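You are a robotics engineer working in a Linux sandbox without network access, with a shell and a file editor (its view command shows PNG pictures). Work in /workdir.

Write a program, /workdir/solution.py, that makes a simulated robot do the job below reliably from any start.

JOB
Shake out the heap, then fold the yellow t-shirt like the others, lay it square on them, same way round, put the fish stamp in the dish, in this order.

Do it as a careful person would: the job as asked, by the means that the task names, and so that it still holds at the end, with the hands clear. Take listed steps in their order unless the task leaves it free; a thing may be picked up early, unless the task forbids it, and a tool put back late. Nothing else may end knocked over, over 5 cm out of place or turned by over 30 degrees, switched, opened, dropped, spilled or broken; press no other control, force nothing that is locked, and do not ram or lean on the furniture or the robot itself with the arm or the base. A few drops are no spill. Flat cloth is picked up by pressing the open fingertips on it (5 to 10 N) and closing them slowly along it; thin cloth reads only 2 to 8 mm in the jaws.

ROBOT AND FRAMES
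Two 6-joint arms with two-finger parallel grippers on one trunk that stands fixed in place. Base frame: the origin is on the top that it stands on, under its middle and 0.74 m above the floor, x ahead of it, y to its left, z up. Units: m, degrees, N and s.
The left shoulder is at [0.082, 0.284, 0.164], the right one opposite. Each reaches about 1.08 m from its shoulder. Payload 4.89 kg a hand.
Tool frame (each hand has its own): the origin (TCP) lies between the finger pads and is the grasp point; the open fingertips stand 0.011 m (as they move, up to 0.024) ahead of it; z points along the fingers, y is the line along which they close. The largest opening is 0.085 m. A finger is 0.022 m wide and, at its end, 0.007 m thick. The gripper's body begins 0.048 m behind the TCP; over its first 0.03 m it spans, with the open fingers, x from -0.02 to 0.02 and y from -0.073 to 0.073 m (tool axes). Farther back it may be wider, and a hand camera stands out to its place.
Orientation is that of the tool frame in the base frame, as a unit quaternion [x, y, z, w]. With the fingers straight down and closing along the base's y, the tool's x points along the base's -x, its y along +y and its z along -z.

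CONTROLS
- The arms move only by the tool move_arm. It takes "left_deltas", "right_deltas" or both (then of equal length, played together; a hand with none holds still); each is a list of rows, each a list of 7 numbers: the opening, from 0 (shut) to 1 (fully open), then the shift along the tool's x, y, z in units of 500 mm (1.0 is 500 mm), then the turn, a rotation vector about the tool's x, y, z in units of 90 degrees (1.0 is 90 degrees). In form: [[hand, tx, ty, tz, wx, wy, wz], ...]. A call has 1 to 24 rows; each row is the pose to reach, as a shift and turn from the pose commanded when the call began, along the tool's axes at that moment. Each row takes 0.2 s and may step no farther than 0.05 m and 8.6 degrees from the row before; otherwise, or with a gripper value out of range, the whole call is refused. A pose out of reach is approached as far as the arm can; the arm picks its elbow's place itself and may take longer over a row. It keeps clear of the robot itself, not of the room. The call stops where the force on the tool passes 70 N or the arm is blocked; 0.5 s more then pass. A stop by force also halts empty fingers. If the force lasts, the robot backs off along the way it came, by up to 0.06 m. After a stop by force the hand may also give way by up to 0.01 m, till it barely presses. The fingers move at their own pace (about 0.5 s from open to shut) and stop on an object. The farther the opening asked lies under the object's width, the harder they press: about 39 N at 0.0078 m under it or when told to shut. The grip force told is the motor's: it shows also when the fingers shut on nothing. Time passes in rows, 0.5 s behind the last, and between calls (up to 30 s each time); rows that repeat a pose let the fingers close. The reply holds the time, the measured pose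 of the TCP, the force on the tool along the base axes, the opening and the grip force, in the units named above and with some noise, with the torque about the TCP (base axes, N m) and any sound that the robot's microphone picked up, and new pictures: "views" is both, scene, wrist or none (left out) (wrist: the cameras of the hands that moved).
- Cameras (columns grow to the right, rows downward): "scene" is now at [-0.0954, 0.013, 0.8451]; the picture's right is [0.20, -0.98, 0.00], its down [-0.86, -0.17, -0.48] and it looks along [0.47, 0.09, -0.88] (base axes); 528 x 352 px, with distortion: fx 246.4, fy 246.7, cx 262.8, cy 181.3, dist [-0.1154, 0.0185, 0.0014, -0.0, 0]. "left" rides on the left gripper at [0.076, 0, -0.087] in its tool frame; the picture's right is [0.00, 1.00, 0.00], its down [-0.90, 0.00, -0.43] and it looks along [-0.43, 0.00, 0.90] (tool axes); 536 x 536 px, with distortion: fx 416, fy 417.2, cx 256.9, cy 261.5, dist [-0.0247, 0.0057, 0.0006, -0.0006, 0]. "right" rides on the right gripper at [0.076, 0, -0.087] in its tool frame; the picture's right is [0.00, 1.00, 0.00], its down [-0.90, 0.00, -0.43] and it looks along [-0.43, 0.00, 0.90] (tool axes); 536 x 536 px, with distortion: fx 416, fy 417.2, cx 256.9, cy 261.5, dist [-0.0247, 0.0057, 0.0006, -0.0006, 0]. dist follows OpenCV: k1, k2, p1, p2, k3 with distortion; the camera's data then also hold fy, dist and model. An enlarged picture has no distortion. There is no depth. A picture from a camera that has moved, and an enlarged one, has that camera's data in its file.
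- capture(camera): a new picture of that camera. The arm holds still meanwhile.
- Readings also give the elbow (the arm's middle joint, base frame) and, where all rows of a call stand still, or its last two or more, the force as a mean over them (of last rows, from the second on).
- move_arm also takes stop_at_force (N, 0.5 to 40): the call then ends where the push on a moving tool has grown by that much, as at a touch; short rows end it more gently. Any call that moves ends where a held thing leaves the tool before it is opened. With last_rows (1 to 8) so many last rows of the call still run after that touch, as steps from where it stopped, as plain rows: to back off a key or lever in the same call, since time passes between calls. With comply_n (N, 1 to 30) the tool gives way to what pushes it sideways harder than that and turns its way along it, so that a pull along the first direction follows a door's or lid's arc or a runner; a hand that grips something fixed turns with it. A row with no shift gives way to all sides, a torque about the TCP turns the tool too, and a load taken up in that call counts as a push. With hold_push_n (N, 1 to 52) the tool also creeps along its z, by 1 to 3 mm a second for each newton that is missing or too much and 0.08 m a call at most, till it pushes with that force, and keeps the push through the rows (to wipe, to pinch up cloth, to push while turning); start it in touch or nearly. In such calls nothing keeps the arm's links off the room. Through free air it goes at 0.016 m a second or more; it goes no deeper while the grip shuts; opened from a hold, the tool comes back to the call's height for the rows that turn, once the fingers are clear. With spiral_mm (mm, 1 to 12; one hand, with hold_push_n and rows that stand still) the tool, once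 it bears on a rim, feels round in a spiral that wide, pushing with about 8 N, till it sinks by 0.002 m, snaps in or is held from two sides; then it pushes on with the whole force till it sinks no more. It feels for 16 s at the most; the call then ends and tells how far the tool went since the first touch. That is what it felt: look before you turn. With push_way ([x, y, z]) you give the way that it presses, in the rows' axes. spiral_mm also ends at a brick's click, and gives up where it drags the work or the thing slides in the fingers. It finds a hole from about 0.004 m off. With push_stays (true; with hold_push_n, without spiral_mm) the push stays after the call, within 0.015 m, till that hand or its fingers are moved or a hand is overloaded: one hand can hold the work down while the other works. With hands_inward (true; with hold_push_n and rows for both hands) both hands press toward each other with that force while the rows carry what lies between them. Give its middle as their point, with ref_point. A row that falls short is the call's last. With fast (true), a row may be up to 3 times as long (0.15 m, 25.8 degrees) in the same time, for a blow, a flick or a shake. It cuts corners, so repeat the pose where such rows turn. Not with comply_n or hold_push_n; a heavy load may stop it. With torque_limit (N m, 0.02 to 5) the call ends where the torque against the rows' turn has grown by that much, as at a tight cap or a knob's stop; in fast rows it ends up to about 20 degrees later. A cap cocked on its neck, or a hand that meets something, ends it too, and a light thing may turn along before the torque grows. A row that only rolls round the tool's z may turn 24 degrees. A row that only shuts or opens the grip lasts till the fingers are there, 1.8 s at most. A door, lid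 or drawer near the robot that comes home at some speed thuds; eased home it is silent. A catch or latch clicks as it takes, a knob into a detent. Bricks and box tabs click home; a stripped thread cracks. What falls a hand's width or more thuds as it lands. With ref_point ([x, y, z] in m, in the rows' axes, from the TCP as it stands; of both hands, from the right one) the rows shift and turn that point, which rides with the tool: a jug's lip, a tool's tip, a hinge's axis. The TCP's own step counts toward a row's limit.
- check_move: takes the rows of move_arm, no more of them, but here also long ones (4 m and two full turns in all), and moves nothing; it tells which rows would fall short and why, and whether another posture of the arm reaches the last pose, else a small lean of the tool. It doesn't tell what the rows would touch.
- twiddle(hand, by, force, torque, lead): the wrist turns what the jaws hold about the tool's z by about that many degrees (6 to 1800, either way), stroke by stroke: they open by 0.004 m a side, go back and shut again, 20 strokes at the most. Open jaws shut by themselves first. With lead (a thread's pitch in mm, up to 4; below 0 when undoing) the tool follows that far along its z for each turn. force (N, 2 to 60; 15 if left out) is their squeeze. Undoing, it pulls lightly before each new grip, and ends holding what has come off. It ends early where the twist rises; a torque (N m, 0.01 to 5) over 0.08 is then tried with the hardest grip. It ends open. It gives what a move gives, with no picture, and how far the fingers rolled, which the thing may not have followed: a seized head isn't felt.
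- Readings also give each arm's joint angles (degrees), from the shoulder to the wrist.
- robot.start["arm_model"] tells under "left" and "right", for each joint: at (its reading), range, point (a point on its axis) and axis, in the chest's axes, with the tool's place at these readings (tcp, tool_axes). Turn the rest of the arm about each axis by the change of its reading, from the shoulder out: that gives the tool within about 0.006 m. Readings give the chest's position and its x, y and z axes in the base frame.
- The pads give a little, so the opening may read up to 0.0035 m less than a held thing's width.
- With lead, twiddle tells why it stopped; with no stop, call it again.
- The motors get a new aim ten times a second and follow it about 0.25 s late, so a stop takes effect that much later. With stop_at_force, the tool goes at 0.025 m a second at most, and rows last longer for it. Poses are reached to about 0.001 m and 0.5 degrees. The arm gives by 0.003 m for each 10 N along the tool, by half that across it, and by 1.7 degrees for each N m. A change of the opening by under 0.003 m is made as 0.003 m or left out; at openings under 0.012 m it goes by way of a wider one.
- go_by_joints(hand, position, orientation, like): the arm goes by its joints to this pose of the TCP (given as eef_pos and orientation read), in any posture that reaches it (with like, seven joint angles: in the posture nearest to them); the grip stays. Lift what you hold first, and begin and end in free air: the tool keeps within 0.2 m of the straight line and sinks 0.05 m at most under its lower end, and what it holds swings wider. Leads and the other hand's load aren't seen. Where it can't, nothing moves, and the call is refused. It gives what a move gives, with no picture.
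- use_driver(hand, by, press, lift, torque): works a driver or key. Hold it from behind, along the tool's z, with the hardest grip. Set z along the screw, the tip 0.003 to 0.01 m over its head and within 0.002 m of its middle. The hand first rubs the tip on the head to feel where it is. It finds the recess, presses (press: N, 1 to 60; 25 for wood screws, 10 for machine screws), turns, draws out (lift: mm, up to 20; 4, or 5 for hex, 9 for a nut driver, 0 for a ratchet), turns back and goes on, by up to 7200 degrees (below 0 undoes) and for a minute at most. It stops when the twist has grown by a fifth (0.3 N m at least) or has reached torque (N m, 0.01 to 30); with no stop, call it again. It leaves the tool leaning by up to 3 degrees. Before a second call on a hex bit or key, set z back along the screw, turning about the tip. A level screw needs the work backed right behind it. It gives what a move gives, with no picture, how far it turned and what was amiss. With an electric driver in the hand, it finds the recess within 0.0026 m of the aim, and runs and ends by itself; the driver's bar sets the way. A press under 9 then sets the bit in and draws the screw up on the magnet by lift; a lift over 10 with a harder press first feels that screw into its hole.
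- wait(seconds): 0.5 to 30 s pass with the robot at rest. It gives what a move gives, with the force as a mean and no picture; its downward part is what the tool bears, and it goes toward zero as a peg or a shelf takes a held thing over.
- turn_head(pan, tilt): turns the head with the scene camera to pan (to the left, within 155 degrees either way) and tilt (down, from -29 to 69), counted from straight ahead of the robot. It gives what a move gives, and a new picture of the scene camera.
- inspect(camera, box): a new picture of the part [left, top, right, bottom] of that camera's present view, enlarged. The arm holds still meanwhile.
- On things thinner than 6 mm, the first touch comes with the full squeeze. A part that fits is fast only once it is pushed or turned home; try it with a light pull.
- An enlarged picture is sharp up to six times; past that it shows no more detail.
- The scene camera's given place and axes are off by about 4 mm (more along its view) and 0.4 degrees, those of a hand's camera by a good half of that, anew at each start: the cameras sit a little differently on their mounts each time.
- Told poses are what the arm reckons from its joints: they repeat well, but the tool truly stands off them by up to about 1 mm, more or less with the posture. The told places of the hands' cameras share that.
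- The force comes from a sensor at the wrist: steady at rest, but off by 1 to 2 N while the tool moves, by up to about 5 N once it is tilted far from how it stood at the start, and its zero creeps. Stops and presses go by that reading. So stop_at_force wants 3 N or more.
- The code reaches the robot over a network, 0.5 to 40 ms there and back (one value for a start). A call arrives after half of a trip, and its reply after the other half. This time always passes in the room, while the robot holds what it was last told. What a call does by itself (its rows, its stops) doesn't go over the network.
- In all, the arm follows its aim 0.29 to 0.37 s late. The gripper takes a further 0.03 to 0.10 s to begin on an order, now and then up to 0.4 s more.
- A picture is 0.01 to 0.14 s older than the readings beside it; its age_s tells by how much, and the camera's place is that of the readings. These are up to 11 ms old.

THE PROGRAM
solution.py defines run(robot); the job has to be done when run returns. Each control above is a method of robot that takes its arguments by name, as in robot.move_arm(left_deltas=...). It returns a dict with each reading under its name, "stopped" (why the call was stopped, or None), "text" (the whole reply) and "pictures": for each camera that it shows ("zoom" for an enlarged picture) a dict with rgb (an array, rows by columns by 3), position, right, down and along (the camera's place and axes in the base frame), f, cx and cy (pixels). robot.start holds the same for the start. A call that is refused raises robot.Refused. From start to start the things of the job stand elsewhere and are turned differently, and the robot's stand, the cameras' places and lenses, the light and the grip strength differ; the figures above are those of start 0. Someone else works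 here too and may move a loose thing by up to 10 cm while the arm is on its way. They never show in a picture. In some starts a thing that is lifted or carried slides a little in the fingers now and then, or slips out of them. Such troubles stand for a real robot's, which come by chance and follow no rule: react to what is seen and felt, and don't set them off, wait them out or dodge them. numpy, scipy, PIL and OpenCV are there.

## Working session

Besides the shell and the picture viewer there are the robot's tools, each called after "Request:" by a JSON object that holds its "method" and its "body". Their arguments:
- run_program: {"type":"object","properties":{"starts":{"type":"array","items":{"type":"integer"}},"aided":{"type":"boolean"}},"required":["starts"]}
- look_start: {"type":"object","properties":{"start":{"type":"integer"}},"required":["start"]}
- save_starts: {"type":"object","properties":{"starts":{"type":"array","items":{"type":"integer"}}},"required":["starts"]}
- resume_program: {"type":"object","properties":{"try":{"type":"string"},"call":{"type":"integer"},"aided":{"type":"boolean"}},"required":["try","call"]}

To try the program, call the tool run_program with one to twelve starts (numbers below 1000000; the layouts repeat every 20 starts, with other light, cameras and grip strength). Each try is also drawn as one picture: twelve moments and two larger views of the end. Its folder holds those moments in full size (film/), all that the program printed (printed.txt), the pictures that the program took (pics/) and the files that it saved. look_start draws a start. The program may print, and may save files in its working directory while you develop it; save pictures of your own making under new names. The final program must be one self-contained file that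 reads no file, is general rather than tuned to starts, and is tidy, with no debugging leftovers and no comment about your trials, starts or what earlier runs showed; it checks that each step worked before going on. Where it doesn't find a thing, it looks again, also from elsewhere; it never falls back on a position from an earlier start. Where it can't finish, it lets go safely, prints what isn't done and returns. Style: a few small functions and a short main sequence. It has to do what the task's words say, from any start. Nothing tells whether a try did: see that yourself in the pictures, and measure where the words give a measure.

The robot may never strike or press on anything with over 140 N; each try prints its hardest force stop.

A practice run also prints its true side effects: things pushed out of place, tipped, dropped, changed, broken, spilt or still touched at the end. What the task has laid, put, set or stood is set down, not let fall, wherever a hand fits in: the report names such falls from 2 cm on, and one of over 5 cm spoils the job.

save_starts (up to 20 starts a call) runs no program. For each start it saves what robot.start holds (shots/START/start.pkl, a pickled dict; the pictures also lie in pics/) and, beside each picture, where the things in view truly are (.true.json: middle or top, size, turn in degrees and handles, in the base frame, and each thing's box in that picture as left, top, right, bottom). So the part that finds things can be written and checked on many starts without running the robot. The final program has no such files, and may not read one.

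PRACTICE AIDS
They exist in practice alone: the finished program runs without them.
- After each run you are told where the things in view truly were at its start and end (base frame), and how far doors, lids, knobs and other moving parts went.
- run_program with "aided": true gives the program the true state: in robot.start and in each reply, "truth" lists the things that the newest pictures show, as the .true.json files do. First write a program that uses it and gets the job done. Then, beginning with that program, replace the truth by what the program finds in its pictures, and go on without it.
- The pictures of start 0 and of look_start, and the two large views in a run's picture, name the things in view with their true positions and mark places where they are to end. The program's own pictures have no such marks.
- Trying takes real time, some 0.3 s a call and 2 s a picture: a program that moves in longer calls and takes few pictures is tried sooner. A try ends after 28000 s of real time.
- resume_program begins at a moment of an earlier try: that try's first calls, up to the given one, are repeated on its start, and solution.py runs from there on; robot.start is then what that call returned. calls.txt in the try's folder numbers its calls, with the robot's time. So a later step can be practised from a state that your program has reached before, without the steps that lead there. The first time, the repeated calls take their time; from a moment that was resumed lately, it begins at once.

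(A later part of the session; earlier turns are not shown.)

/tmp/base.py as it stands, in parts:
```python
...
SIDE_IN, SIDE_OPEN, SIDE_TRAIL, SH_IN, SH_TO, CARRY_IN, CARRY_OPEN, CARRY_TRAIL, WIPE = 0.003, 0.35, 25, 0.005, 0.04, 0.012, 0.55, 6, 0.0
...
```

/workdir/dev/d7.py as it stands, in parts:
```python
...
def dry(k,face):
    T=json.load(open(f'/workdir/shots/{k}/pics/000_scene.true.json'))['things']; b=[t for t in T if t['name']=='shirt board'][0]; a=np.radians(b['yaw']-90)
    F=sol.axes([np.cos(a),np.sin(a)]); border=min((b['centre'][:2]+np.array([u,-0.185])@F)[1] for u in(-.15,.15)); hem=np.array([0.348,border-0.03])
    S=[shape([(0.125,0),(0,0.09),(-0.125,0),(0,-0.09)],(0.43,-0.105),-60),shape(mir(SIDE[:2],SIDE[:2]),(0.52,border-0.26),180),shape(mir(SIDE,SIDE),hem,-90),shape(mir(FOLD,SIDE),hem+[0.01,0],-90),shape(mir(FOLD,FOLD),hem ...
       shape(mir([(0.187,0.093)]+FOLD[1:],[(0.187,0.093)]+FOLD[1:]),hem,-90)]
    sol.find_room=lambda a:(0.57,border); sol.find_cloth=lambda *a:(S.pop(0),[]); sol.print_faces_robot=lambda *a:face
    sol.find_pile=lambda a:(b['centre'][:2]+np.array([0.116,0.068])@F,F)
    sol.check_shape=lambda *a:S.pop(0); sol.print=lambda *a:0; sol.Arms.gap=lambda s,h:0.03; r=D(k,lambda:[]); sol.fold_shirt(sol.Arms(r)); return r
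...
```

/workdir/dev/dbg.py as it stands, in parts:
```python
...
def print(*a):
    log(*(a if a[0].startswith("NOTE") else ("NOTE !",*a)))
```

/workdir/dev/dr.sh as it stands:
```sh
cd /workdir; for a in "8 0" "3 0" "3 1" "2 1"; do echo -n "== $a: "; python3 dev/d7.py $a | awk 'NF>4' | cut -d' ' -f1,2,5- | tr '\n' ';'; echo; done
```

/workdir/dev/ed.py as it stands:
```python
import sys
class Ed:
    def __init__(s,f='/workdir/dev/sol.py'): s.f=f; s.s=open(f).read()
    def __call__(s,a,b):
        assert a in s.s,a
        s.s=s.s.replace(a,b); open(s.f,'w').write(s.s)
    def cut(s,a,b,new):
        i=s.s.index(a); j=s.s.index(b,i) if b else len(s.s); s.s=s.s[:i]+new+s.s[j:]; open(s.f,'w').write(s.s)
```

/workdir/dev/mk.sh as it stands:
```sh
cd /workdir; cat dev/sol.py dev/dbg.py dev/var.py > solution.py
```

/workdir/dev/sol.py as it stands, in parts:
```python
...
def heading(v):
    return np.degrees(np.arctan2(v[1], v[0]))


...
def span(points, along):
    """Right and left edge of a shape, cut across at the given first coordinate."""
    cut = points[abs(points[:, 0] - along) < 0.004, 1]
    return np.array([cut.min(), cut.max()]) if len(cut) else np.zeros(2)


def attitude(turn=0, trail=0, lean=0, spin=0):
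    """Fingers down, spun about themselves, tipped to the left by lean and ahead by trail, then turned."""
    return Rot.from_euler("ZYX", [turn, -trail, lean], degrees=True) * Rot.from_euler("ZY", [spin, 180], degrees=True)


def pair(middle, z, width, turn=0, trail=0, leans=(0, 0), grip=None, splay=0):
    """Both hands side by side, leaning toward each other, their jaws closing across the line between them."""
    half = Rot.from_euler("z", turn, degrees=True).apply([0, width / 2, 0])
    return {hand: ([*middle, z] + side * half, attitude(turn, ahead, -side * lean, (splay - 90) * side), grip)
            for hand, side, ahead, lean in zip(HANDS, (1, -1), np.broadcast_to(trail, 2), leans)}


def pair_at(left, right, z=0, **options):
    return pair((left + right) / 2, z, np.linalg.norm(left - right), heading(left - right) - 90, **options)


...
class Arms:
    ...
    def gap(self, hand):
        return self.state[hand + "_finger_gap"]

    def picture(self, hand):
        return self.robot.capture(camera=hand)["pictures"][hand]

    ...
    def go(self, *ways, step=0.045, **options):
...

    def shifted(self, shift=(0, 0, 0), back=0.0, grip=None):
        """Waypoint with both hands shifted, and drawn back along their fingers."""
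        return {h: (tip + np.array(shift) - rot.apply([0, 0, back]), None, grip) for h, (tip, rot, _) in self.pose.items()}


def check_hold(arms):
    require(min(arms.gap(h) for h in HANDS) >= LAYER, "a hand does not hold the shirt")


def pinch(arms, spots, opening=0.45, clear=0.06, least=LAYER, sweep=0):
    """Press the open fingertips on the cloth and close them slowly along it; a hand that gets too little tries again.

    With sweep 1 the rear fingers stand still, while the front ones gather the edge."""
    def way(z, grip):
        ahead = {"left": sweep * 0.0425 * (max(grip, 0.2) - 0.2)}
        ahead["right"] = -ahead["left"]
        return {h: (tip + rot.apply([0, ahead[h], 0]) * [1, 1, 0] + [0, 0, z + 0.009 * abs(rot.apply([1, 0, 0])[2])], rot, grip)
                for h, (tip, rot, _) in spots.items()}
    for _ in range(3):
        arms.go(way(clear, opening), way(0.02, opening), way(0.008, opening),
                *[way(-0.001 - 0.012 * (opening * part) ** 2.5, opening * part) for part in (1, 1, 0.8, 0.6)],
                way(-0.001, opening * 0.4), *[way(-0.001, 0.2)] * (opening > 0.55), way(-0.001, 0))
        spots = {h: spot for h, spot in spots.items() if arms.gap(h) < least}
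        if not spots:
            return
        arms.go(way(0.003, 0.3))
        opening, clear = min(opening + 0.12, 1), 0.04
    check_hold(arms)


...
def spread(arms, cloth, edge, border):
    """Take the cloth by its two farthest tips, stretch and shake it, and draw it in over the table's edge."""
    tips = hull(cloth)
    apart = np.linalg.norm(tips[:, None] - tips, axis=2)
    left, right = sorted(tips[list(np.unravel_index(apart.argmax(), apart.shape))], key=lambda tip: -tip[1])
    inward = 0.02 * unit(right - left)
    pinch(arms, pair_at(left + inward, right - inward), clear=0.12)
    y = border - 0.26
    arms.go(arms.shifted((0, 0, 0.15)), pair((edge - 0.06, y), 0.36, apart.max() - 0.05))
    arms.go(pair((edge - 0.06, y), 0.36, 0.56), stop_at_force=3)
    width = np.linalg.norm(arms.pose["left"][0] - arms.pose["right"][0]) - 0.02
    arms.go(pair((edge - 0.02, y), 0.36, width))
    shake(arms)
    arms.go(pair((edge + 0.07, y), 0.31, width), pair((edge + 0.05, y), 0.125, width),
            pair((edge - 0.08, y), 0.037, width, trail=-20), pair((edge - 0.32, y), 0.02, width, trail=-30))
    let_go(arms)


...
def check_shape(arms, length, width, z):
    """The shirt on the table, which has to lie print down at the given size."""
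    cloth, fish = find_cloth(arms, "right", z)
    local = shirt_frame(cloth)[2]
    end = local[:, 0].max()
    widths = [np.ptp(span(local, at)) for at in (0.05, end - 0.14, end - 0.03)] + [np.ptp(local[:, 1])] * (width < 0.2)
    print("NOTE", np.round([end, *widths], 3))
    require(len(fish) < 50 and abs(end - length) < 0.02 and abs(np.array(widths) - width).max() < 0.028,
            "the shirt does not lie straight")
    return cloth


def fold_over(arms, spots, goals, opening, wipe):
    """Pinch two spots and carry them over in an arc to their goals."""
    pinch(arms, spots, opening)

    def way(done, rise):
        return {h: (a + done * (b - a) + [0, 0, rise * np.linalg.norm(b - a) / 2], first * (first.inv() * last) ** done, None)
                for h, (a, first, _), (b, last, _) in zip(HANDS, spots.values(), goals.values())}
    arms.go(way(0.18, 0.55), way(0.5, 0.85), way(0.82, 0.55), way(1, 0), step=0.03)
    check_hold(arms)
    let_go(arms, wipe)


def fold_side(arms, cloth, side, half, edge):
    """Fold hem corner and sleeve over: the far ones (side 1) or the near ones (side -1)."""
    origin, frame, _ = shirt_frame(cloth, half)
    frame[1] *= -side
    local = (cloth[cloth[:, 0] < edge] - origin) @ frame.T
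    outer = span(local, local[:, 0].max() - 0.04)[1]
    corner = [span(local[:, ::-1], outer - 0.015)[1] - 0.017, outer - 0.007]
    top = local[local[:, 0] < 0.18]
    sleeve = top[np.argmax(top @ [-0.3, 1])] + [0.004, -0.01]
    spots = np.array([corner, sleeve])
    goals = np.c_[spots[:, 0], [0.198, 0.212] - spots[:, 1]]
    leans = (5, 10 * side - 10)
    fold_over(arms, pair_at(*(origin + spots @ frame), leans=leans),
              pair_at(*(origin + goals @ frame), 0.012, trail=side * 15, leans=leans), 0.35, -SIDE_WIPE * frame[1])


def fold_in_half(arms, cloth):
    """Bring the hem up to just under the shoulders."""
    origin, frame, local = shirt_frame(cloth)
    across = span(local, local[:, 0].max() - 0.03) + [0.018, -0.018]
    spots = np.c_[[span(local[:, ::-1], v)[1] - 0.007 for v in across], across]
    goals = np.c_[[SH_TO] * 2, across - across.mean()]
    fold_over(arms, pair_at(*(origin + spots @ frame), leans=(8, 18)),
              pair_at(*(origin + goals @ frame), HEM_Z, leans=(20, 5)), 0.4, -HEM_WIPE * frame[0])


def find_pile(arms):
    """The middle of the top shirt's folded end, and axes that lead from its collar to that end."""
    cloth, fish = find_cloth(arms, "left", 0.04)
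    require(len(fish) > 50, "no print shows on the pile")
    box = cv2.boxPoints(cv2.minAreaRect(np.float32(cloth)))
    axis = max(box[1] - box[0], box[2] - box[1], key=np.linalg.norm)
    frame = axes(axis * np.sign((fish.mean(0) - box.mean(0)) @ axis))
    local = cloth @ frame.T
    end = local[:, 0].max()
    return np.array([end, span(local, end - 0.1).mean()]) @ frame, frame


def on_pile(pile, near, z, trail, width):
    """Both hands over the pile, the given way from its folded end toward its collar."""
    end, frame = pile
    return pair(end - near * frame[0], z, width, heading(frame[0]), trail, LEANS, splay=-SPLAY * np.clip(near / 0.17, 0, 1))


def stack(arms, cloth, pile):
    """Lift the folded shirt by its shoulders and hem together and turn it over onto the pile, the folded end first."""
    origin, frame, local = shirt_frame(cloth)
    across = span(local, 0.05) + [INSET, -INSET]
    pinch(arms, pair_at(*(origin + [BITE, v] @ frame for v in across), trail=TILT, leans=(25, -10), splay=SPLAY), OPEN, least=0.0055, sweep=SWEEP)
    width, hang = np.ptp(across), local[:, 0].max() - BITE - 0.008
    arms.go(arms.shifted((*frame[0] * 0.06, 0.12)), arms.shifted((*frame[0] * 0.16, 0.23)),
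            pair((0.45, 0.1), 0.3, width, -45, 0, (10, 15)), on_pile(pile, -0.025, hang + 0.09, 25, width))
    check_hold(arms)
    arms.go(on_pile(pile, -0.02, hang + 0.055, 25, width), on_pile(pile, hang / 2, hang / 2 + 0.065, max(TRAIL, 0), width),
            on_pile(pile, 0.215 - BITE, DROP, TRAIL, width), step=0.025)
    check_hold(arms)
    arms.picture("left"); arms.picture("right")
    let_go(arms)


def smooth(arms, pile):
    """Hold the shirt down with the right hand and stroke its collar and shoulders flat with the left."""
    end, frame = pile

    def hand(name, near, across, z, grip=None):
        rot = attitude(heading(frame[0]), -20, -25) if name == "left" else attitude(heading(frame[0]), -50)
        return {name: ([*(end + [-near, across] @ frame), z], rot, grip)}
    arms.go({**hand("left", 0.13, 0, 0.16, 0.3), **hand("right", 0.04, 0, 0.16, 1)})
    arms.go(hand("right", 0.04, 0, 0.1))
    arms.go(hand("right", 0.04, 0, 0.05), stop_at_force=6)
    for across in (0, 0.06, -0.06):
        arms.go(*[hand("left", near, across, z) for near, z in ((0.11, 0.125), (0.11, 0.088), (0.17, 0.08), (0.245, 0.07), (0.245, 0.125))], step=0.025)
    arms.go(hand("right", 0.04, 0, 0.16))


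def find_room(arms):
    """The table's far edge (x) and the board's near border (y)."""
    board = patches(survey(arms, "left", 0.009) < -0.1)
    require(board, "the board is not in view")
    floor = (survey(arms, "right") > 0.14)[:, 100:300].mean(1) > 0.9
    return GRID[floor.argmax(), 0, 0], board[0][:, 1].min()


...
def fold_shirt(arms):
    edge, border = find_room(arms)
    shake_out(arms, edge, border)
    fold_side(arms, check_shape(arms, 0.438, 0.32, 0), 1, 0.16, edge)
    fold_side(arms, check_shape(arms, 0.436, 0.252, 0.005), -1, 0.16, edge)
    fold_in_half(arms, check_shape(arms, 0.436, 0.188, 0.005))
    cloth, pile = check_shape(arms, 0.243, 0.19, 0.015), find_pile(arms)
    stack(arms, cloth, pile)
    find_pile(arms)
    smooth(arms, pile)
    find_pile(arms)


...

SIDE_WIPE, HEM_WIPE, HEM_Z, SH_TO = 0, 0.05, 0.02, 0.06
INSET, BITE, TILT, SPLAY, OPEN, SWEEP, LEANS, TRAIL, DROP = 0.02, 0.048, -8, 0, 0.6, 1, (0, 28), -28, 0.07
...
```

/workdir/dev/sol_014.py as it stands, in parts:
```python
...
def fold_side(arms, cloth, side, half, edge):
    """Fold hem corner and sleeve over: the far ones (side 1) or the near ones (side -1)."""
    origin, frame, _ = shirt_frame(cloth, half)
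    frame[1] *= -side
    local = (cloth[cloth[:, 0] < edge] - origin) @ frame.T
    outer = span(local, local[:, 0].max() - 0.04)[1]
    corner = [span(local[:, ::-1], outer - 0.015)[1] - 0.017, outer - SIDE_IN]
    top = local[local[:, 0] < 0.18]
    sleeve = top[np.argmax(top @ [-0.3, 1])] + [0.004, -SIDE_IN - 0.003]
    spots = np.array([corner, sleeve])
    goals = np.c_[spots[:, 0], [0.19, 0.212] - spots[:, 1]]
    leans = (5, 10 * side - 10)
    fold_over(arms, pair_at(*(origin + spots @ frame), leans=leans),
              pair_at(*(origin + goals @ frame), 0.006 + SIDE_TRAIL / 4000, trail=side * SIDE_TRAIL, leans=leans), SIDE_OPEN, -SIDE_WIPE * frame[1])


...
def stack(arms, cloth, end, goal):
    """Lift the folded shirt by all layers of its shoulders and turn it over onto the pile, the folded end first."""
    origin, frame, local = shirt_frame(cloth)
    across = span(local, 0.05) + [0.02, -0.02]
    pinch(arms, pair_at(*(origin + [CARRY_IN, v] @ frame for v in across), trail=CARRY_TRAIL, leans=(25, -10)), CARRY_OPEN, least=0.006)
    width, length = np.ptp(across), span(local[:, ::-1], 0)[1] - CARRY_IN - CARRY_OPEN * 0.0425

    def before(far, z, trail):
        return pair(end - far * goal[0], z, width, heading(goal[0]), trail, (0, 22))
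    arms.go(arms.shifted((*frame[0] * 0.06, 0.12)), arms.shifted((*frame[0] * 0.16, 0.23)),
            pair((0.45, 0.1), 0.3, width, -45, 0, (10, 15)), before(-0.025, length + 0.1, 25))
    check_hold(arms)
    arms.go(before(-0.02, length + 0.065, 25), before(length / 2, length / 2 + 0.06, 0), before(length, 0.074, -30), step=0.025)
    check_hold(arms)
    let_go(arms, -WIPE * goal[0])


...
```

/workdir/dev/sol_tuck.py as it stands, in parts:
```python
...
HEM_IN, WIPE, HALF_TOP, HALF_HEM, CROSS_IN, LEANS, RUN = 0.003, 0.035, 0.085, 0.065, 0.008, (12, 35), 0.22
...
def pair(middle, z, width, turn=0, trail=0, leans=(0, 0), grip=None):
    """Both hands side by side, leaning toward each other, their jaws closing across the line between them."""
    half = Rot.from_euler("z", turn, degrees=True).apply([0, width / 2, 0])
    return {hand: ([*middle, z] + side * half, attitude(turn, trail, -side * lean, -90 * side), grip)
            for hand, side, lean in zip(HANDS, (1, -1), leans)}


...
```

```bash
cd /workdir/dev; python3 - <<'E'
from ed import *; rep=Ed()
rep(', grip=None, splay=0):',', grip=None):'); rep('(splay - 90) * side','-90 * side'); rep('LEANS, splay=-SPLAY * np.clip(near / 0.17, 0, 1))','(-4, 27))')
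rep(', splay=SPLAY), OPEN, least=0.0055, sweep=SWEEP)','), bite / 0.085 + 0.04, least=0.005, sweep=1)')
rep('''    across = span(local, 0.05) + [INSET, -INSET]
''','''    across = span(local, 0.05) + [0.02, -0.02]
    bite = np.clip(2 * local[:, 0].max() - 0.398, 0.046, 0.064)
''')
rep('[BITE, v]','[bite, v]'); rep('trail=TILT','trail=-8'); rep('- BITE - 0.008','- bite - 0.008'); rep('0.215 - BITE, DROP, TRAIL','0.215 - bite, 0.07, -30'); rep('max(TRAIL, 0)','0')
rep('''    arms.go(arms.shifted((*frame[0] * 0.06, 0.12)), arms''','''    arms.go(arms.shifted((*frame[0] * 0.01, 0.05)))
    print("NOTE lift", round(bite, 3), arms.gap("left"), arms.gap("right"))
    arms.go(arms.shifted((*frame[0] * 0.05, 0.07)), arms''')
rep('frame[0] * 0.16, 0.23','frame[0] * 0.15, 0.18')
rep('''    arms.picture("left"); arms.picture("right")
''','''    print("NOTE end", arms.gap("left"), arms.gap("right"))
''')
rep.cut('def smooth','def find_room','''def pat_down(arms, pile):
    end, frame = pile
    for near in (0.12, 0.085, 0.05, 0.018):
        arms.go(*[{"left": ([*(end - near * frame[0]), z], attitude(heading(frame[0]), -20), 0.75)}
                  for z in (0.11, 0.07, 0.066, 0.066, 0.11, 0.11)])


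''')
rep('''    find_pile(arms)
    smooth(arms, pile)
''','''    find_pile(arms)
    pat_down(arms, pile)
''')
rep('''def fold_over(arms, spots, goals, opening, wipe):''','''def fold_over(arms, spots, goals, opening, sweep, wipe=(0, 0)):''')
rep('pinch(arms, spots, opening)','pinch(arms, spots, opening, sweep=sweep)')
rep('outer - 0.007]','outer - SIDE_IN]'); rep('[0.004, -0.01]','[0.004, -SIDE_IN - 0.003]'); rep('[0.198, 0.212]','[0.198, 0.208]')
rep('''pair_at(*(origin + spots @ frame), leans=leans)''','''pair_at(*(origin + spots @ frame), trail=-SIDE_TILT * side, leans=leans)''')
rep('trail=side * 15, leans=leans), 0.35, -SIDE_WIPE * frame[1])','trail=side * 25, leans=leans), SIDE_OPEN, SIDE_SWEEP * side)')
rep('- 0.007 for','- HEM_IN for')
rep('''pair_at(*(origin + spots @ frame), leans=(8, 18))''','''pair_at(*(origin + spots @ frame), trail=6, leans=(8, 18))''')
rep('HEM_Z, leans=(20, 5)), 0.4, -HEM_WIPE * frame[0])','0.022, trail=-25, leans=(25, -10)), 0.5, -1)')
rep('(0.05, end - 0.14, end - 0.03)','(end - 0.14, end - 0.03)')
rep('''    arms.go(pair((edge - 0.06, y), 0.36, 0.56), stop_at_force=3)
''','''    for wider, step in ((max(0.42, apart.max() - 0.04), 0.045), (0.535, 0.0025)):
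        if not arms.state["stopped"]:
            arms.go(pair((edge - 0.06, y), 0.36, wider), step=step, stop_at_force=3)
    check_hold(arms)
''')
rep.cut('SIDE_WIPE, HEM_WIPE,','\n\ndef run','''SIDE_IN, SIDE_TILT, SIDE_OPEN, SIDE_SWEEP, HEM_IN, SH_TO = 0.014, 6, 0.5, 1, 0.014, 0.07
''')
E
cat > var.py <<'E'
def vary(v):
    P={}
    P["SIDE_IN"],P["SIDE_TILT"],P["SIDE_OPEN"],P["SIDE_SWEEP"]=[(0.014,6,0.5,1),(0.007,0,0.35,0),(0.02,6,0.6,1),(0.014,0,0.5,1)][v%4]
    P["SH_TO"]=[0.06,0.07,0.08][v%3]
    return P
E
sed -i 's/(0.187,0.093)/(0.2,0.093)/g' d7.py; sed -i 's/check_shape(arms, 0.243/check_shape(arms, 0.23/' sol.py; sh dr.sh; sh mk.sh
```

```text
== 8 0: 13 lay_flat j6 0.032@17;15 let_go wall 0.034@2;19 pinch wall 0.032@4;22 pinch j6 0.019@15;23 fold_over reach 0.021@17 j6 0.028@0;24 let_go reach 0.003@2;
== 3 0: 13 lay_flat j6 0.022@17;19 pinch wall 0.020@3;22 pinch j6 0.027@15;23 fold_over reach -0.006@17 j6 0.035@0;24 let_go reach -0.024@2;
== 3 1: 14 lay_flat j6 0.030@11;15 let_go j6 0.030@1;19 pinch wall 0.020@3;22 pinch j6 0.027@15;23 fold_over reach -0.006@17 j6 0.035@0;24 let_go reach -0.024@2;
== 2 1: 14 lay_flat j6 0.026@11;15 let_go j6 0.025@1;19 pinch wall 0.034@2;22 pinch j6 0.022@15;23 fold_over reach 0.013@17 j6 0.030@0;24 let_go reach -0.006@2;
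Traceback (most recent call last):
  File "/workdir/dev/d7.py", line 25, in <module>
    if __name__=='__main__': dry(int(sys.argv[1]),int(sys.argv[2]))
                             ~~~^^^^^^^^^^^^^^^^^^^^^^^^^^^^^^^^^^^
  File "/workdir/dev/d7.py", line 24, in dry
    sol.check_shape=lambda *a:S.pop(0); sol.print=lambda *a:0; sol.Arms.gap=lambda s,h:0.03; r=D(k,lambda:[]); sol.fold_shirt(sol.Arms(r)); return r
                                                                                                               ~~~~~~~~~~~~~~^^^^^^^^^^^^^
  File "/workdir/dev/sol.py", line 423, in fold_shirt
    stack(arms, cloth, pile)
    ~~~~~^^^^^^^^^^^^^^^^^^^
  File "/workdir/dev/sol.py", line 376, in stack
    pinch(arms, pair_at(*(origin + [bite, v] @ frame for v in across), trail=-8, leans=(25, -10)), bite / 0.085 + 0.04, least=0.005, sweep=1)
    ~~~~~^^^^^^^^^^^^^^^^^^^^^^^^^^^^^^^^^^^^^^^^^^^^^^^^^^^^^^^^^^^^^^^^^^^^^^^^^^^^^^^^^^^^^^^^^^^^^^^^^^^^^^^^^^^^^^^^^^^^^^^^^^^^^^^^^^^^
  File "/workdir/dev/sol.py", line 152, in pinch
    way(-0.001, opening * 0.4), *[way(-0.001, 0.2)] * (opening > 0.55), way(-0.001, 0))
                                 ~~~~~~~~~~~~~~~~~~~^~~~~~~~~~~~~~~~~~
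TypeError: can't multiply sequence by non-int of type 'numpy.bool'
Traceback (most recent call last):
  File "/workdir/dev/d7.py", line 25, in <module>
    if __name__=='__main__': dry(int(sys.argv[1]),int(sys.argv[2]))
                             ~~~^^^^^^^^^^^^^^^^^^^^^^^^^^^^^^^^^^^
  File "/workdir/dev/d7.py", line 24, in dry
    sol.check_shape=lambda *a:S.pop(0); sol.print=lambda *a:0; sol.Arms.gap=lambda s,h:0.03; r=D(k,lambda:[]); sol.fold_shirt(sol.Arms(r)); return r
                                                                                                               ~~~~~~~~~~~~~~^^^^^^^^^^^^^
  File "/workdir/dev/sol.py", line 423, in fold_shirt
    stack(arms, cloth, pile)
    ~~~~~^^^^^^^^^^^^^^^^^^^
  File "/workdir/dev/sol.py", line 376, in stack
    pinch(arms, pair_at(*(origin + [bite, v] @ frame for v in across), trail=-8, leans=(25, -10)), bite / 0.085 + 0.04, least=0.005, sweep=1)
    ~~~~~^^^^^^^^^^^^^^^^^^^^^^^^^^^^^^^^^^^^^^^^^^^^^^^^^^^^^^^^^^^^^^^^^^^^^^^^^^^^^^^^^^^^^^^^^^^^^^^^^^^^^^^^^^^^^^^^^^^^^^^^^^^^^^^^^^^^
  File "/workdir/dev/sol.py", line 152, in pinch
    way(-0.001, opening * 0.4), *[way(-0.001, 0.2)] * (opening > 0.55), way(-0.001, 0))
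                                 ~~~~~~~~~~~~~~~~~~~^~~~~~~~~~~~~~~~~~
TypeError: can't multiply sequence by non-int of type 'numpy.bool'
Traceback (most recent call last):
  File "/workdir/dev/d7.py", line 25, in <module>
    if __name__=='__main__': dry(int(sys.argv[1]),int(sys.argv[2]))
                             ~~~^^^^^^^^^^^^^^^^^^^^^^^^^^^^^^^^^^^
  File "/workdir/dev/d7.py", line 24, in dry
    sol.check_shape=lambda *a:S.pop(0); sol.print=lambda *a:0; sol.Arms.gap=lambda s,h:0.03; r=D(k,lambda:[]); sol.fold_shirt(sol.Arms(r)); return r
                                                                                                               ~~~~~~~~~~~~~~^^^^^^^^^^^^^
  File "/workdir/dev/sol.py", line 423, in fold_shirt
    stack(arms, cloth, pile)
    ~~~~~^^^^^^^^^^^^^^^^^^^
  File "/workdir/dev/sol.py", line 376, in stack
    pinch(arms, pair_at(*(origin + [bite, v] @ frame for v in across), trail=-8, leans=(25, -10)), bite / 0.085 + 0.04, least=0.005, sweep=1)
    ~~~~~^^^^^^^^^^^^^^^^^^^^^^^^^^^^^^^^^^^^^^^^^^^^^^^^^^^^^^^^^^^^^^^^^^^^^^^^^^^^^^^^^^^^^^^^^^^^^^^^^^^^^^^^^^^^^^^^^^^^^^^^^^^^^^^^^^^^
  File "/workdir/dev/sol.py", line 152, in pinch
    way(-0.001, opening * 0.4), *[way(-0.001, 0.2)] * (opening > 0.55), way(-0.001, 0))
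                                 ~~~~~~~~~~~~~~~~~~~^~~~~~~~~~~~~~~~~~
TypeError: can't multiply sequence by non-int of type 'numpy.bool'
Traceback (most recent call last):
  File "/workdir/dev/d7.py", line 25, in <module>
    if __name__=='__main__': dry(int(sys.argv[1]),int(sys.argv[2]))
                             ~~~^^^^^^^^^^^^^^^^^^^^^^^^^^^^^^^^^^^
  File "/workdir/dev/d7.py", line 24, in dry
    sol.check_shape=lambda *a:S.pop(0); sol.print=lambda *a:0; sol.Arms.gap=lambda s,h:0.03; r=D(k,lambda:[]); sol.fold_shirt(sol.Arms(r)); return r
                                                                                                               ~~~~~~~~~~~~~~^^^^^^^^^^^^^
  File "/workdir/dev/sol.py", line 423, in fold_shirt
    stack(arms, cloth, pile)
    ~~~~~^^^^^^^^^^^^^^^^^^^
  File "/workdir/dev/sol.py", line 376, in stack
    pinch(arms, pair_at(*(origin + [bite, v] @ frame for v in across), trail=-8, leans=(25, -10)), bite / 0.085 + 0.04, least=0.005, sweep=1)
    ~~~~~^^^^^^^^^^^^^^^^^^^^^^^^^^^^^^^^^^^^^^^^^^^^^^^^^^^^^^^^^^^^^^^^^^^^^^^^^^^^^^^^^^^^^^^^^^^^^^^^^^^^^^^^^^^^^^^^^^^^^^^^^^^^^^^^^^^^
  File "/workdir/dev/sol.py", line 152, in pinch
    way(-0.001, opening * 0.4), *[way(-0.001, 0.2)] * (opening > 0.55), way(-0.001, 0))
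                                 ~~~~~~~~~~~~~~~~~~~^~~~~~~~~~~~~~~~~~
TypeError: can't multiply sequence by non-int of type 'numpy.bool'
```

```bash
cd /workdir/dev; python3 - <<'E'
from ed import *; rep=Ed()
rep('''                *[way(-0.001 - 0.012 * (opening * part) ** 2.5, opening * part) for part in (1, 1, 0.8, 0.6)],
                way(-0.001, opening * 0.4), *[way(-0.001, 0.2)] * (opening > 0.55), way(-0.001, 0))''','''                *[way(-0.001 - 0.012 * grip ** 2.5, grip) for grip in (opening, *np.linspace(opening, 0.18, 5), 0)])''')
rep('(max(grip, 0.2) - 0.2)','max(grip - 0.18, 0)')
rep('trail=-25, leans=(25, -10)), 0.5','trail=(-5, -20), leans=(22, -8)), 0.5')
E
sh dr.sh 2>&1 | tail -5; sh mk.sh
```

```text
== 8 0: 13 lay_flat j6 0.032@17;15 let_go wall 0.034@2;19 pinch wall 0.031@4;22 pinch j6 0.019@15;23 pinch j6 0.022@0;24 fold_over j6 0.026@0;31 pat_down arms 0.032@13;
== 3 0: 13 lay_flat j6 0.022@17;19 pinch wall 0.020@3;22 pinch j6 0.027@15;23 pinch j6 0.030@0;24 fold_over j6 0.034@0;26 pinch reach 0.026@1;31 pat_down arms 0.032@13;
== 3 1: 14 lay_flat j6 0.030@11;15 let_go j6 0.030@1;19 pinch wall 0.020@3;22 pinch j6 0.027@15;23 pinch j6 0.030@0;24 fold_over j6 0.034@0;26 pinch reach 0.026@1;31 pat_down arms 0.032@13;
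== 2 1: 14 lay_flat j6 0.026@11;15 let_go j6 0.025@1;19 pinch wall 0.034@2;22 pinch j6 0.022@15;23 pinch j6 0.025@0;24 fold_over j6 0.029@0;31 pat_down arms 0.032@13;
```

Request:
{"method": "run_program", "body": {"starts": [8,9,10,11,12,13,14,15,16,17,18,19], "aided": true}}

```text
start 8: the program ran to its end; ended at 182 s after 70 calls; force stops 0; side effects: none; picture: runs/019_start8/film.png
truly, at the start (base frame, m): yellow t-shirt middle [0.433, -0.096, 0.032], its own corners (two of the hem, then the upper outer ends) [[0.354, -0.1, 0.001], [0.426, -0.091, 0.001], [0.482, -0.194, 0.001], [0.378, -0.019, 0.001]], the middle of its top edge [0.517, -0.118, 0.005], 21% lying open; fish stamp middle [0.308, 0.229, 0.023], turned 89.0 degrees; dish top [0.448, 0.227, 0.013], turned 89.0 degrees; folded yellow t-shirt middle [0.406, 0.432, 0.04], turned 90.0 degrees; folded yellow t-shirt middle [0.396, 0.429, 0.019], turned 88.0 degrees; dish middle [0.448, 0.227, 0.017], turned 89.0 degrees; shirt board middle [0.4, 0.363, 0.005], turned 89.0 degrees
truly, at the end (base frame, m): yellow t-shirt middle [0.42, 0.427, 0.064], its own corners (two of the hem, then the upper outer ends) [[0.332, 0.384, 0.079], [0.333, 0.463, 0.07], [0.42, 0.442, 0.063], [0.418, 0.4, 0.069]], the middle of its top edge [0.377, 0.428, 0.083], 27% lying open; fish stamp middle [0.446, 0.224, 0.027], turned 180.0 degrees; dish top [0.448, 0.226, 0.013], turned 89.0 degrees; dish middle [0.448, 0.226, 0.017], turned 89.0 degrees; shirt board middle [0.4, 0.363, 0.005], turned 89.0 degrees; folded yellow t-shirt middle [0.406, 0.432, 0.04], turned 90.0 degrees; folded yellow t-shirt middle [0.396, 0.429, 0.019], turned 88.0 degrees

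start 9: the program ran to its end; ended at 182 s after 71 calls; force stops 0; side effects: none; picture: runs/019_start9/film.png
truly, at the start (base frame, m): yellow t-shirt middle [0.427, -0.114, 0.032], its own corners (two of the hem, then the upper outer ends) [[0.506, -0.11, 0.001], [0.434, -0.119, 0.001], [0.378, -0.016, 0.001], [0.482, -0.191, 0.001]], the middle of its top edge [0.343, -0.092, 0.005], 20% lying open; fish stamp middle [0.265, 0.252, 0.023], turned 82.0 degrees; dish top [0.404, 0.232, 0.013], turned 82.0 degrees; dish middle [0.404, 0.232, 0.017], turned 82.0 degrees; shirt board middle [0.373, 0.373, 0.005], turned 82.0 degrees; folded yellow t-shirt middle [0.388, 0.441, 0.04], turned 83.0 degrees; folded yellow t-shirt middle [0.378, 0.445, 0.019], turned 81.0 degrees
truly, at the end (base frame, m): yellow t-shirt middle [0.394, 0.443, 0.063], its own corners (two of the hem, then the upper outer ends) [[0.3, 0.422, 0.068], [0.298, 0.482, 0.061], [0.353, 0.494, 0.061], [0.37, 0.451, 0.067]], the middle of its top edge [0.286, 0.458, 0.063], 28% lying open; fish stamp middle [0.408, 0.236, 0.027], turned 171.0 degrees; dish top [0.404, 0.234, 0.013], turned 82.0 degrees; dish middle [0.404, 0.234, 0.017], turned 82.0 degrees; shirt board middle [0.373, 0.373, 0.005], turned 82.0 degrees; folded yellow t-shirt middle [0.388, 0.441, 0.04], turned 83.0 degrees; folded yellow t-shirt middle [0.378, 0.445, 0.019], turned 81.0 degrees

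start 10: the program ran to its end; ended at 24 s after 9 calls; force stops 0; side effects: st tee is still touched; picture: runs/019_start10/film.png
truly, at the start (base frame, m): yellow t-shirt middle [0.433, -0.096, 0.032], its own corners (two of the hem, then the upper outer ends) [[0.354, -0.1, 0.001], [0.426, -0.091, 0.001], [0.482, -0.194, 0.001], [0.378, -0.019, 0.001]], the middle of its top edge [0.517, -0.118, 0.005], 21% lying open; fish stamp middle [0.267, 0.206, 0.023], turned 91.0 degrees; dish top [0.407, 0.209, 0.013], turned 91.0 degrees; dish middle [0.407, 0.209, 0.017], turned 91.0 degrees; folded yellow t-shirt middle [0.358, 0.413, 0.04], turned 93.0 degrees; shirt board middle [0.354, 0.343, 0.005], turned 91.0 degrees; folded yellow t-shirt middle [0.347, 0.408, 0.019], turned 90.0 degrees
truly, at the end (base frame, m): yellow t-shirt middle [0.512, -0.323, 0.128], its own corners (two of the hem, then the upper outer ends) [[0.503, -0.259, 0.006], [0.466, -0.449, 0.095], [0.514, -0.329, 0.364], [0.549, -0.195, 0.01]], the middle of its top edge [0.524, -0.374, 0.148], 15% lying open; fish stamp middle [0.267, 0.206, 0.023], turned 91.0 degrees; dish top [0.407, 0.209, 0.013], turned 91.0 degrees; dish middle [0.407, 0.209, 0.017], turned 91.0 degrees

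start 11: the program ran to its end; ended at 181 s after 70 calls; force stops 0; side effects: none; picture: runs/019_start11/film.png
truly, at the start (base frame, m): yellow t-shirt middle [0.433, -0.096, 0.032], its own corners (two of the hem, then the upper outer ends) [[0.354, -0.1, 0.001], [0.426, -0.091, 0.001], [0.482, -0.194, 0.001], [0.378, -0.019, 0.001]], the middle of its top edge [0.517, -0.118, 0.005], 21% lying open; fish stamp middle [0.265, 0.202, 0.023], turned 93.0 degrees; dish top [0.405, 0.209, 0.013], turned 93.0 degrees; dish middle [0.405, 0.209, 0.017], turned 93.0 degrees; folded yellow t-shirt middle [0.35, 0.411, 0.04], turned 94.0 degrees; shirt board middle [0.348, 0.342, 0.005], turned 93.0 degrees; folded yellow t-shirt middle [0.338, 0.405, 0.019], turned 92.0 degrees
truly, at the end (base frame, m): yellow t-shirt middle [0.365, 0.413, 0.066], its own corners (two of the hem, then the upper outer ends) [[0.292, 0.35, 0.066], [0.283, 0.439, 0.06], [0.345, 0.455, 0.063], [0.343, 0.413, 0.062]], the middle of its top edge [0.326, 0.414, 0.089], 25% lying open; fish stamp middle [0.404, 0.209, 0.027], turned -177.0 degrees; dish top [0.405, 0.209, 0.013], turned 93.0 degrees; dish middle [0.405, 0.209, 0.017], turned 93.0 degrees; shirt board middle [0.348, 0.342, 0.005], turned 93.0 degrees; folded yellow t-shirt middle [0.35, 0.411, 0.04], turned 94.0 degrees; folded yellow t-shirt middle [0.338, 0.405, 0.019], turned 92.0 degrees

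start 12: the program ran to its end; ended at 92 s after 31 calls; force stops 1, the hardest at 70 N; side effects: st tee is still touched; picture: runs/019_start12/film.png
truly, at the start (base frame, m): yellow t-shirt middle [0.433, -0.096, 0.032], its own corners (two of the hem, then the upper outer ends) [[0.354, -0.1, 0.001], [0.426, -0.091, 0.001], [0.482, -0.194, 0.001], [0.378, -0.019, 0.001]], the middle of its top edge [0.517, -0.118, 0.005], 21% lying open; fish stamp middle [0.305, 0.204, 0.023], turned 100.0 degrees; dish top [0.443, 0.227, 0.013], turned 100.0 degrees; dish middle [0.443, 0.227, 0.017], turned 100.0 degrees; folded yellow t-shirt middle [0.364, 0.421, 0.04], turned 101.0 degrees; shirt board middle [0.371, 0.352, 0.005], turned 100.0 degrees; folded yellow t-shirt middle [0.354, 0.409, 0.019], turned 98.0 degrees
truly, at the end (base frame, m): yellow t-shirt middle [0.33, -0.118, 0.005], its own corners (two of the hem, then the upper outer ends) [[0.188, 0.104, 0.005], [0.398, 0.101, 0.015], [0.44, -0.237, 0.017], [0.125, -0.227, 0.005]], the middle of its top edge [0.357, -0.315, 0.002], 78% lying open; fish stamp middle [0.305, 0.204, 0.023], turned 100.0 degrees; dish top [0.443, 0.227, 0.013], turned 100.0 degrees; dish middle [0.443, 0.227, 0.017], turned 100.0 degrees; shirt board middle [0.371, 0.352, 0.005], turned 100.0 degrees; folded yellow t-shirt middle [0.354, 0.409, 0.019], turned 98.0 degrees; folded yellow t-shirt middle [0.364, 0.421, 0.04], turned 101.0 degrees

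start 13: the program ran to its end; ended at 171 s after 70 calls; force stops 0; side effects: none; picture: runs/019_start13/film.png
truly, at the start (base frame, m): yellow t-shirt middle [0.433, -0.096, 0.032], its own corners (two of the hem, then the upper outer ends) [[0.354, -0.1, 0.001], [0.426, -0.091, 0.001], [0.482, -0.194, 0.001], [0.378, -0.019, 0.001]], the middle of its top edge [0.517, -0.118, 0.005], 21% lying open; fish stamp middle [0.265, 0.221, 0.023], turned 87.0 degrees; dish top [0.404, 0.213, 0.013], turned 87.0 degrees; folded yellow t-shirt middle [0.372, 0.42, 0.04], turned 88.0 degrees; dish middle [0.404, 0.213, 0.017], turned 87.0 degrees; folded yellow t-shirt middle [0.362, 0.419, 0.019], turned 85.0 degrees; shirt board middle [0.363, 0.35, 0.005], turned 87.0 degrees
truly, at the end (base frame, m): yellow t-shirt middle [0.379, 0.42, 0.065], its own corners (two of the hem, then the upper outer ends) [[0.286, 0.378, 0.062], [0.305, 0.443, 0.065], [0.384, 0.448, 0.064], [0.351, 0.419, 0.06]], the middle of its top edge [0.323, 0.418, 0.096], 24% lying open; fish stamp middle [0.409, 0.213, 0.027], turned 176.0 degrees; dish top [0.404, 0.212, 0.013], turned 87.0 degrees; dish middle [0.404, 0.212, 0.017], turned 87.0 degrees; shirt board middle [0.363, 0.35, 0.005], turned 87.0 degrees; folded yellow t-shirt middle [0.372, 0.419, 0.04], turned 88.0 degrees; folded yellow t-shirt middle [0.362, 0.419, 0.019], turned 85.0 degrees

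start 14: the program ran to its end; ended at 54 s after 18 calls; force stops 0; side effects: st tee is still touched; picture: runs/019_start14/film.png
truly, at the start (base frame, m): yellow t-shirt middle [0.433, -0.096, 0.032], its own corners (two of the hem, then the upper outer ends) [[0.354, -0.1, 0.001], [0.426, -0.091, 0.001], [0.482, -0.194, 0.001], [0.378, -0.019, 0.001]], the middle of its top edge [0.517, -0.118, 0.005], 21% lying open; fish stamp middle [0.221, 0.22, 0.023], turned 83.0 degrees; dish top [0.36, 0.204, 0.013], turned 83.0 degrees; folded yellow t-shirt middle [0.339, 0.412, 0.04], turned 85.0 degrees; dish middle [0.36, 0.204, 0.017], turned 83.0 degrees; shirt board middle [0.326, 0.343, 0.005], turned 83.0 degrees; folded yellow t-shirt middle [0.329, 0.414, 0.019], turned 82.0 degrees
truly, at the end (base frame, m): yellow t-shirt middle [0.42, -0.192, 0.171], its own corners (two of the hem, then the upper outer ends) [[0.425, -0.257, 0.188], [0.422, -0.225, 0.458], [0.421, -0.275, 0.105], [0.438, -0.136, 0.01]], the middle of its top edge [0.425, -0.207, 0.016], 15% lying open; fish stamp middle [0.221, 0.22, 0.023], turned 83.0 degrees; dish top [0.36, 0.204, 0.013], turned 83.0 degrees

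start 15: the program ran to its end; ended at 179 s after 70 calls; force stops 0; side effects: none; picture: runs/019_start15/film.png
truly, at the start (base frame, m): yellow t-shirt middle [0.433, -0.096, 0.032], its own corners (two of the hem, then the upper outer ends) [[0.354, -0.1, 0.001], [0.426, -0.091, 0.001], [0.482, -0.194, 0.001], [0.378, -0.019, 0.001]], the middle of its top edge [0.517, -0.118, 0.005], 21% lying open; fish stamp middle [0.284, 0.228, 0.023], turned 96.0 degrees; dish top [0.423, 0.242, 0.013], turned 96.0 degrees; dish middle [0.423, 0.242, 0.017], turned 96.0 degrees; folded yellow t-shirt middle [0.357, 0.441, 0.04], turned 97.0 degrees; shirt board middle [0.36, 0.371, 0.005], turned 96.0 degrees; folded yellow t-shirt middle [0.346, 0.431, 0.019], turned 95.0 degrees
truly, at the end (base frame, m): yellow t-shirt middle [0.364, 0.448, 0.065], its own corners (two of the hem, then the upper outer ends) [[0.28, 0.401, 0.064], [0.276, 0.471, 0.059], [0.36, 0.481, 0.061], [0.353, 0.414, 0.062]], the middle of its top edge [0.264, 0.433, 0.058], 27% lying open; fish stamp middle [0.426, 0.249, 0.027], turned -175.0 degrees; dish top [0.423, 0.245, 0.013], turned 96.0 degrees; dish middle [0.423, 0.245, 0.017], turned 96.0 degrees; shirt board middle [0.36, 0.371, 0.005], turned 96.0 degrees; folded yellow t-shirt middle [0.357, 0.441, 0.04], turned 97.0 degrees; folded yellow t-shirt middle [0.346, 0.431, 0.019], turned 95.0 degrees

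start 16: the program ran to its end; ended at 50 s after 17 calls; force stops 0; side effects: st tee is still touched; picture: runs/019_start16/film.png
truly, at the start (base frame, m): yellow t-shirt middle [0.427, -0.114, 0.032], its own corners (two of the hem, then the upper outer ends) [[0.506, -0.11, 0.001], [0.434, -0.119, 0.001], [0.378, -0.016, 0.001], [0.482, -0.191, 0.001]], the middle of its top edge [0.343, -0.092, 0.005], 20% lying open; fish stamp middle [0.26, 0.244, 0.023], turned 86.0 degrees; dish top [0.4, 0.234, 0.013], turned 86.0 degrees; dish middle [0.4, 0.234, 0.017], turned 86.0 degrees; shirt board middle [0.36, 0.372, 0.005], turned 86.0 degrees; folded yellow t-shirt middle [0.37, 0.442, 0.04], turned 87.0 degrees
truly, at the end (base frame, m): yellow t-shirt middle [0.331, -0.079, 0.017], its own corners (two of the hem, then the upper outer ends) [[0.536, -0.203, 0.005], [0.469, 0.068, 0.135], [0.256, 0.149, 0.007], [0.252, -0.294, 0.015]], the middle of its top edge [0.34, -0.082, 0.002], 64% lying open; fish stamp middle [0.26, 0.244, 0.023], turned 86.0 degrees; dish top [0.4, 0.234, 0.013], turned 86.0 degrees; dish middle [0.4, 0.234, 0.017], turned 86.0 degrees; shirt board middle [0.36, 0.372, 0.005], turned 86.0 degrees; folded yellow t-shirt middle [0.37, 0.442, 0.04], turned 87.0 degrees; folded yellow t-shirt middle [0.36, 0.441, 0.019], turned 85.0 degrees

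start 17: the program ran to its end; ended at 106 s after 39 calls; force stops 1, the hardest at 70 N; side effects: st tee is still touched; picture: runs/019_start17/film.png
truly, at the start (base frame, m): yellow t-shirt middle [0.427, -0.114, 0.032], its own corners (two of the hem, then the upper outer ends) [[0.506, -0.11, 0.001], [0.434, -0.119, 0.001], [0.378, -0.016, 0.001], [0.482, -0.191, 0.001]], the middle of its top edge [0.343, -0.092, 0.005], 20% lying open; fish stamp middle [0.237, 0.259, 0.023], turned 79.0 degrees; dish top [0.375, 0.232, 0.013], turned 79.0 degrees; dish middle [0.375, 0.232, 0.017], turned 79.0 degrees; folded yellow t-shirt middle [0.37, 0.442, 0.04], turned 80.0 degrees; shirt board middle [0.351, 0.374, 0.005], turned 79.0 degrees
truly, at the end (base frame, m): yellow t-shirt middle [0.367, -0.091, 0.008], its own corners (two of the hem, then the upper outer ends) [[0.335, 0.131, 0.017], [0.389, 0.128, 0.016], [0.412, -0.213, 0.017], [0.377, -0.194, 0.023]], the middle of its top edge [0.375, -0.289, 0.002], 53% lying open; fish stamp middle [0.237, 0.259, 0.023], turned 79.0 degrees; dish top [0.375, 0.232, 0.013], turned 79.0 degrees; dish middle [0.375, 0.232, 0.017], turned 79.0 degrees; shirt board middle [0.351, 0.374, 0.005], turned 79.0 degrees; folded yellow t-shirt middle [0.36, 0.444, 0.019], turned 78.0 degrees; folded yellow t-shirt middle [0.37, 0.442, 0.04], turned 80.0 degrees

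start 18: the program ran to its end; ended at 101 s after 37 calls; force stops 0; side effects: none; picture: runs/019_start18/film.png
truly, at the start (base frame, m): yellow t-shirt middle [0.427, -0.114, 0.032], its own corners (two of the hem, then the upper outer ends) [[0.506, -0.11, 0.001], [0.434, -0.119, 0.001], [0.378, -0.016, 0.001], [0.482, -0.191, 0.001]], the middle of its top edge [0.343, -0.092, 0.005], 20% lying open; fish stamp middle [0.211, 0.255, 0.023], turned 76.0 degrees; dish top [0.347, 0.221, 0.013], turned 76.0 degrees; dish middle [0.347, 0.221, 0.017], turned 76.0 degrees; folded yellow t-shirt middle [0.353, 0.43, 0.04], turned 77.0 degrees; shirt board middle [0.331, 0.364, 0.005], turned 76.0 degrees; folded yellow t-shirt middle [0.344, 0.431, 0.019], turned 74.0 degrees
truly, at the end (base frame, m): yellow t-shirt middle [0.368, -0.124, 0.008], its own corners (two of the hem, then the upper outer ends) [[0.313, 0.088, 0.021], [0.434, 0.096, 0.016], [0.419, -0.227, 0.012], [0.377, -0.222, 0.005]], the middle of its top edge [0.371, -0.321, 0.002], 62% lying open; fish stamp middle [0.211, 0.255, 0.023], turned 76.0 degrees; dish top [0.347, 0.221, 0.013], turned 76.0 degrees; folded yellow t-shirt middle [0.353, 0.43, 0.04], turned 77.0 degrees; folded yellow t-shirt middle [0.344, 0.431, 0.019], turned 74.0 degrees; shirt board middle [0.331, 0.364, 0.005], turned 76.0 degrees; dish middle [0.347, 0.221, 0.017], turned 76.0 degrees

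start 19: the program ran to its end; ended at 187 s after 78 calls; force stops 0; side effects: none; picture: runs/019_start19/film.png
truly, at the start (base frame, m): yellow t-shirt middle [0.433, -0.096, 0.032], its own corners (two of the hem, then the upper outer ends) [[0.354, -0.1, 0.001], [0.426, -0.091, 0.001], [0.482, -0.194, 0.001], [0.378, -0.019, 0.001]], the middle of its top edge [0.517, -0.118, 0.005], 21% lying open; fish stamp middle [0.276, 0.198, 0.023], turned 98.0 degrees; dish top [0.414, 0.218, 0.013], turned 98.0 degrees; dish middle [0.414, 0.218, 0.017], turned 98.0 degrees; folded yellow t-shirt middle [0.341, 0.414, 0.04], turned 99.0 degrees; folded yellow t-shirt middle [0.33, 0.402, 0.019], turned 97.0 degrees; shirt board middle [0.346, 0.344, 0.005], turned 98.0 degrees
truly, at the end (base frame, m): yellow t-shirt middle [0.358, 0.421, 0.063], its own corners (two of the hem, then the upper outer ends) [[0.271, 0.356, 0.067], [0.264, 0.436, 0.06], [0.358, 0.445, 0.063], [0.361, 0.397, 0.056]], the middle of its top edge [0.249, 0.405, 0.055], 29% lying open; fish stamp middle [0.417, 0.223, 0.027], turned -173.0 degrees; dish top [0.414, 0.218, 0.013], turned 98.0 degrees; dish middle [0.414, 0.218, 0.017], turned 98.0 degrees; shirt board middle [0.346, 0.344, 0.005], turned 98.0 degrees; folded yellow t-shirt middle [0.341, 0.414, 0.04], turned 99.0 degrees; folded yellow t-shirt middle [0.33, 0.402, 0.019], turned 97.0 degrees
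```

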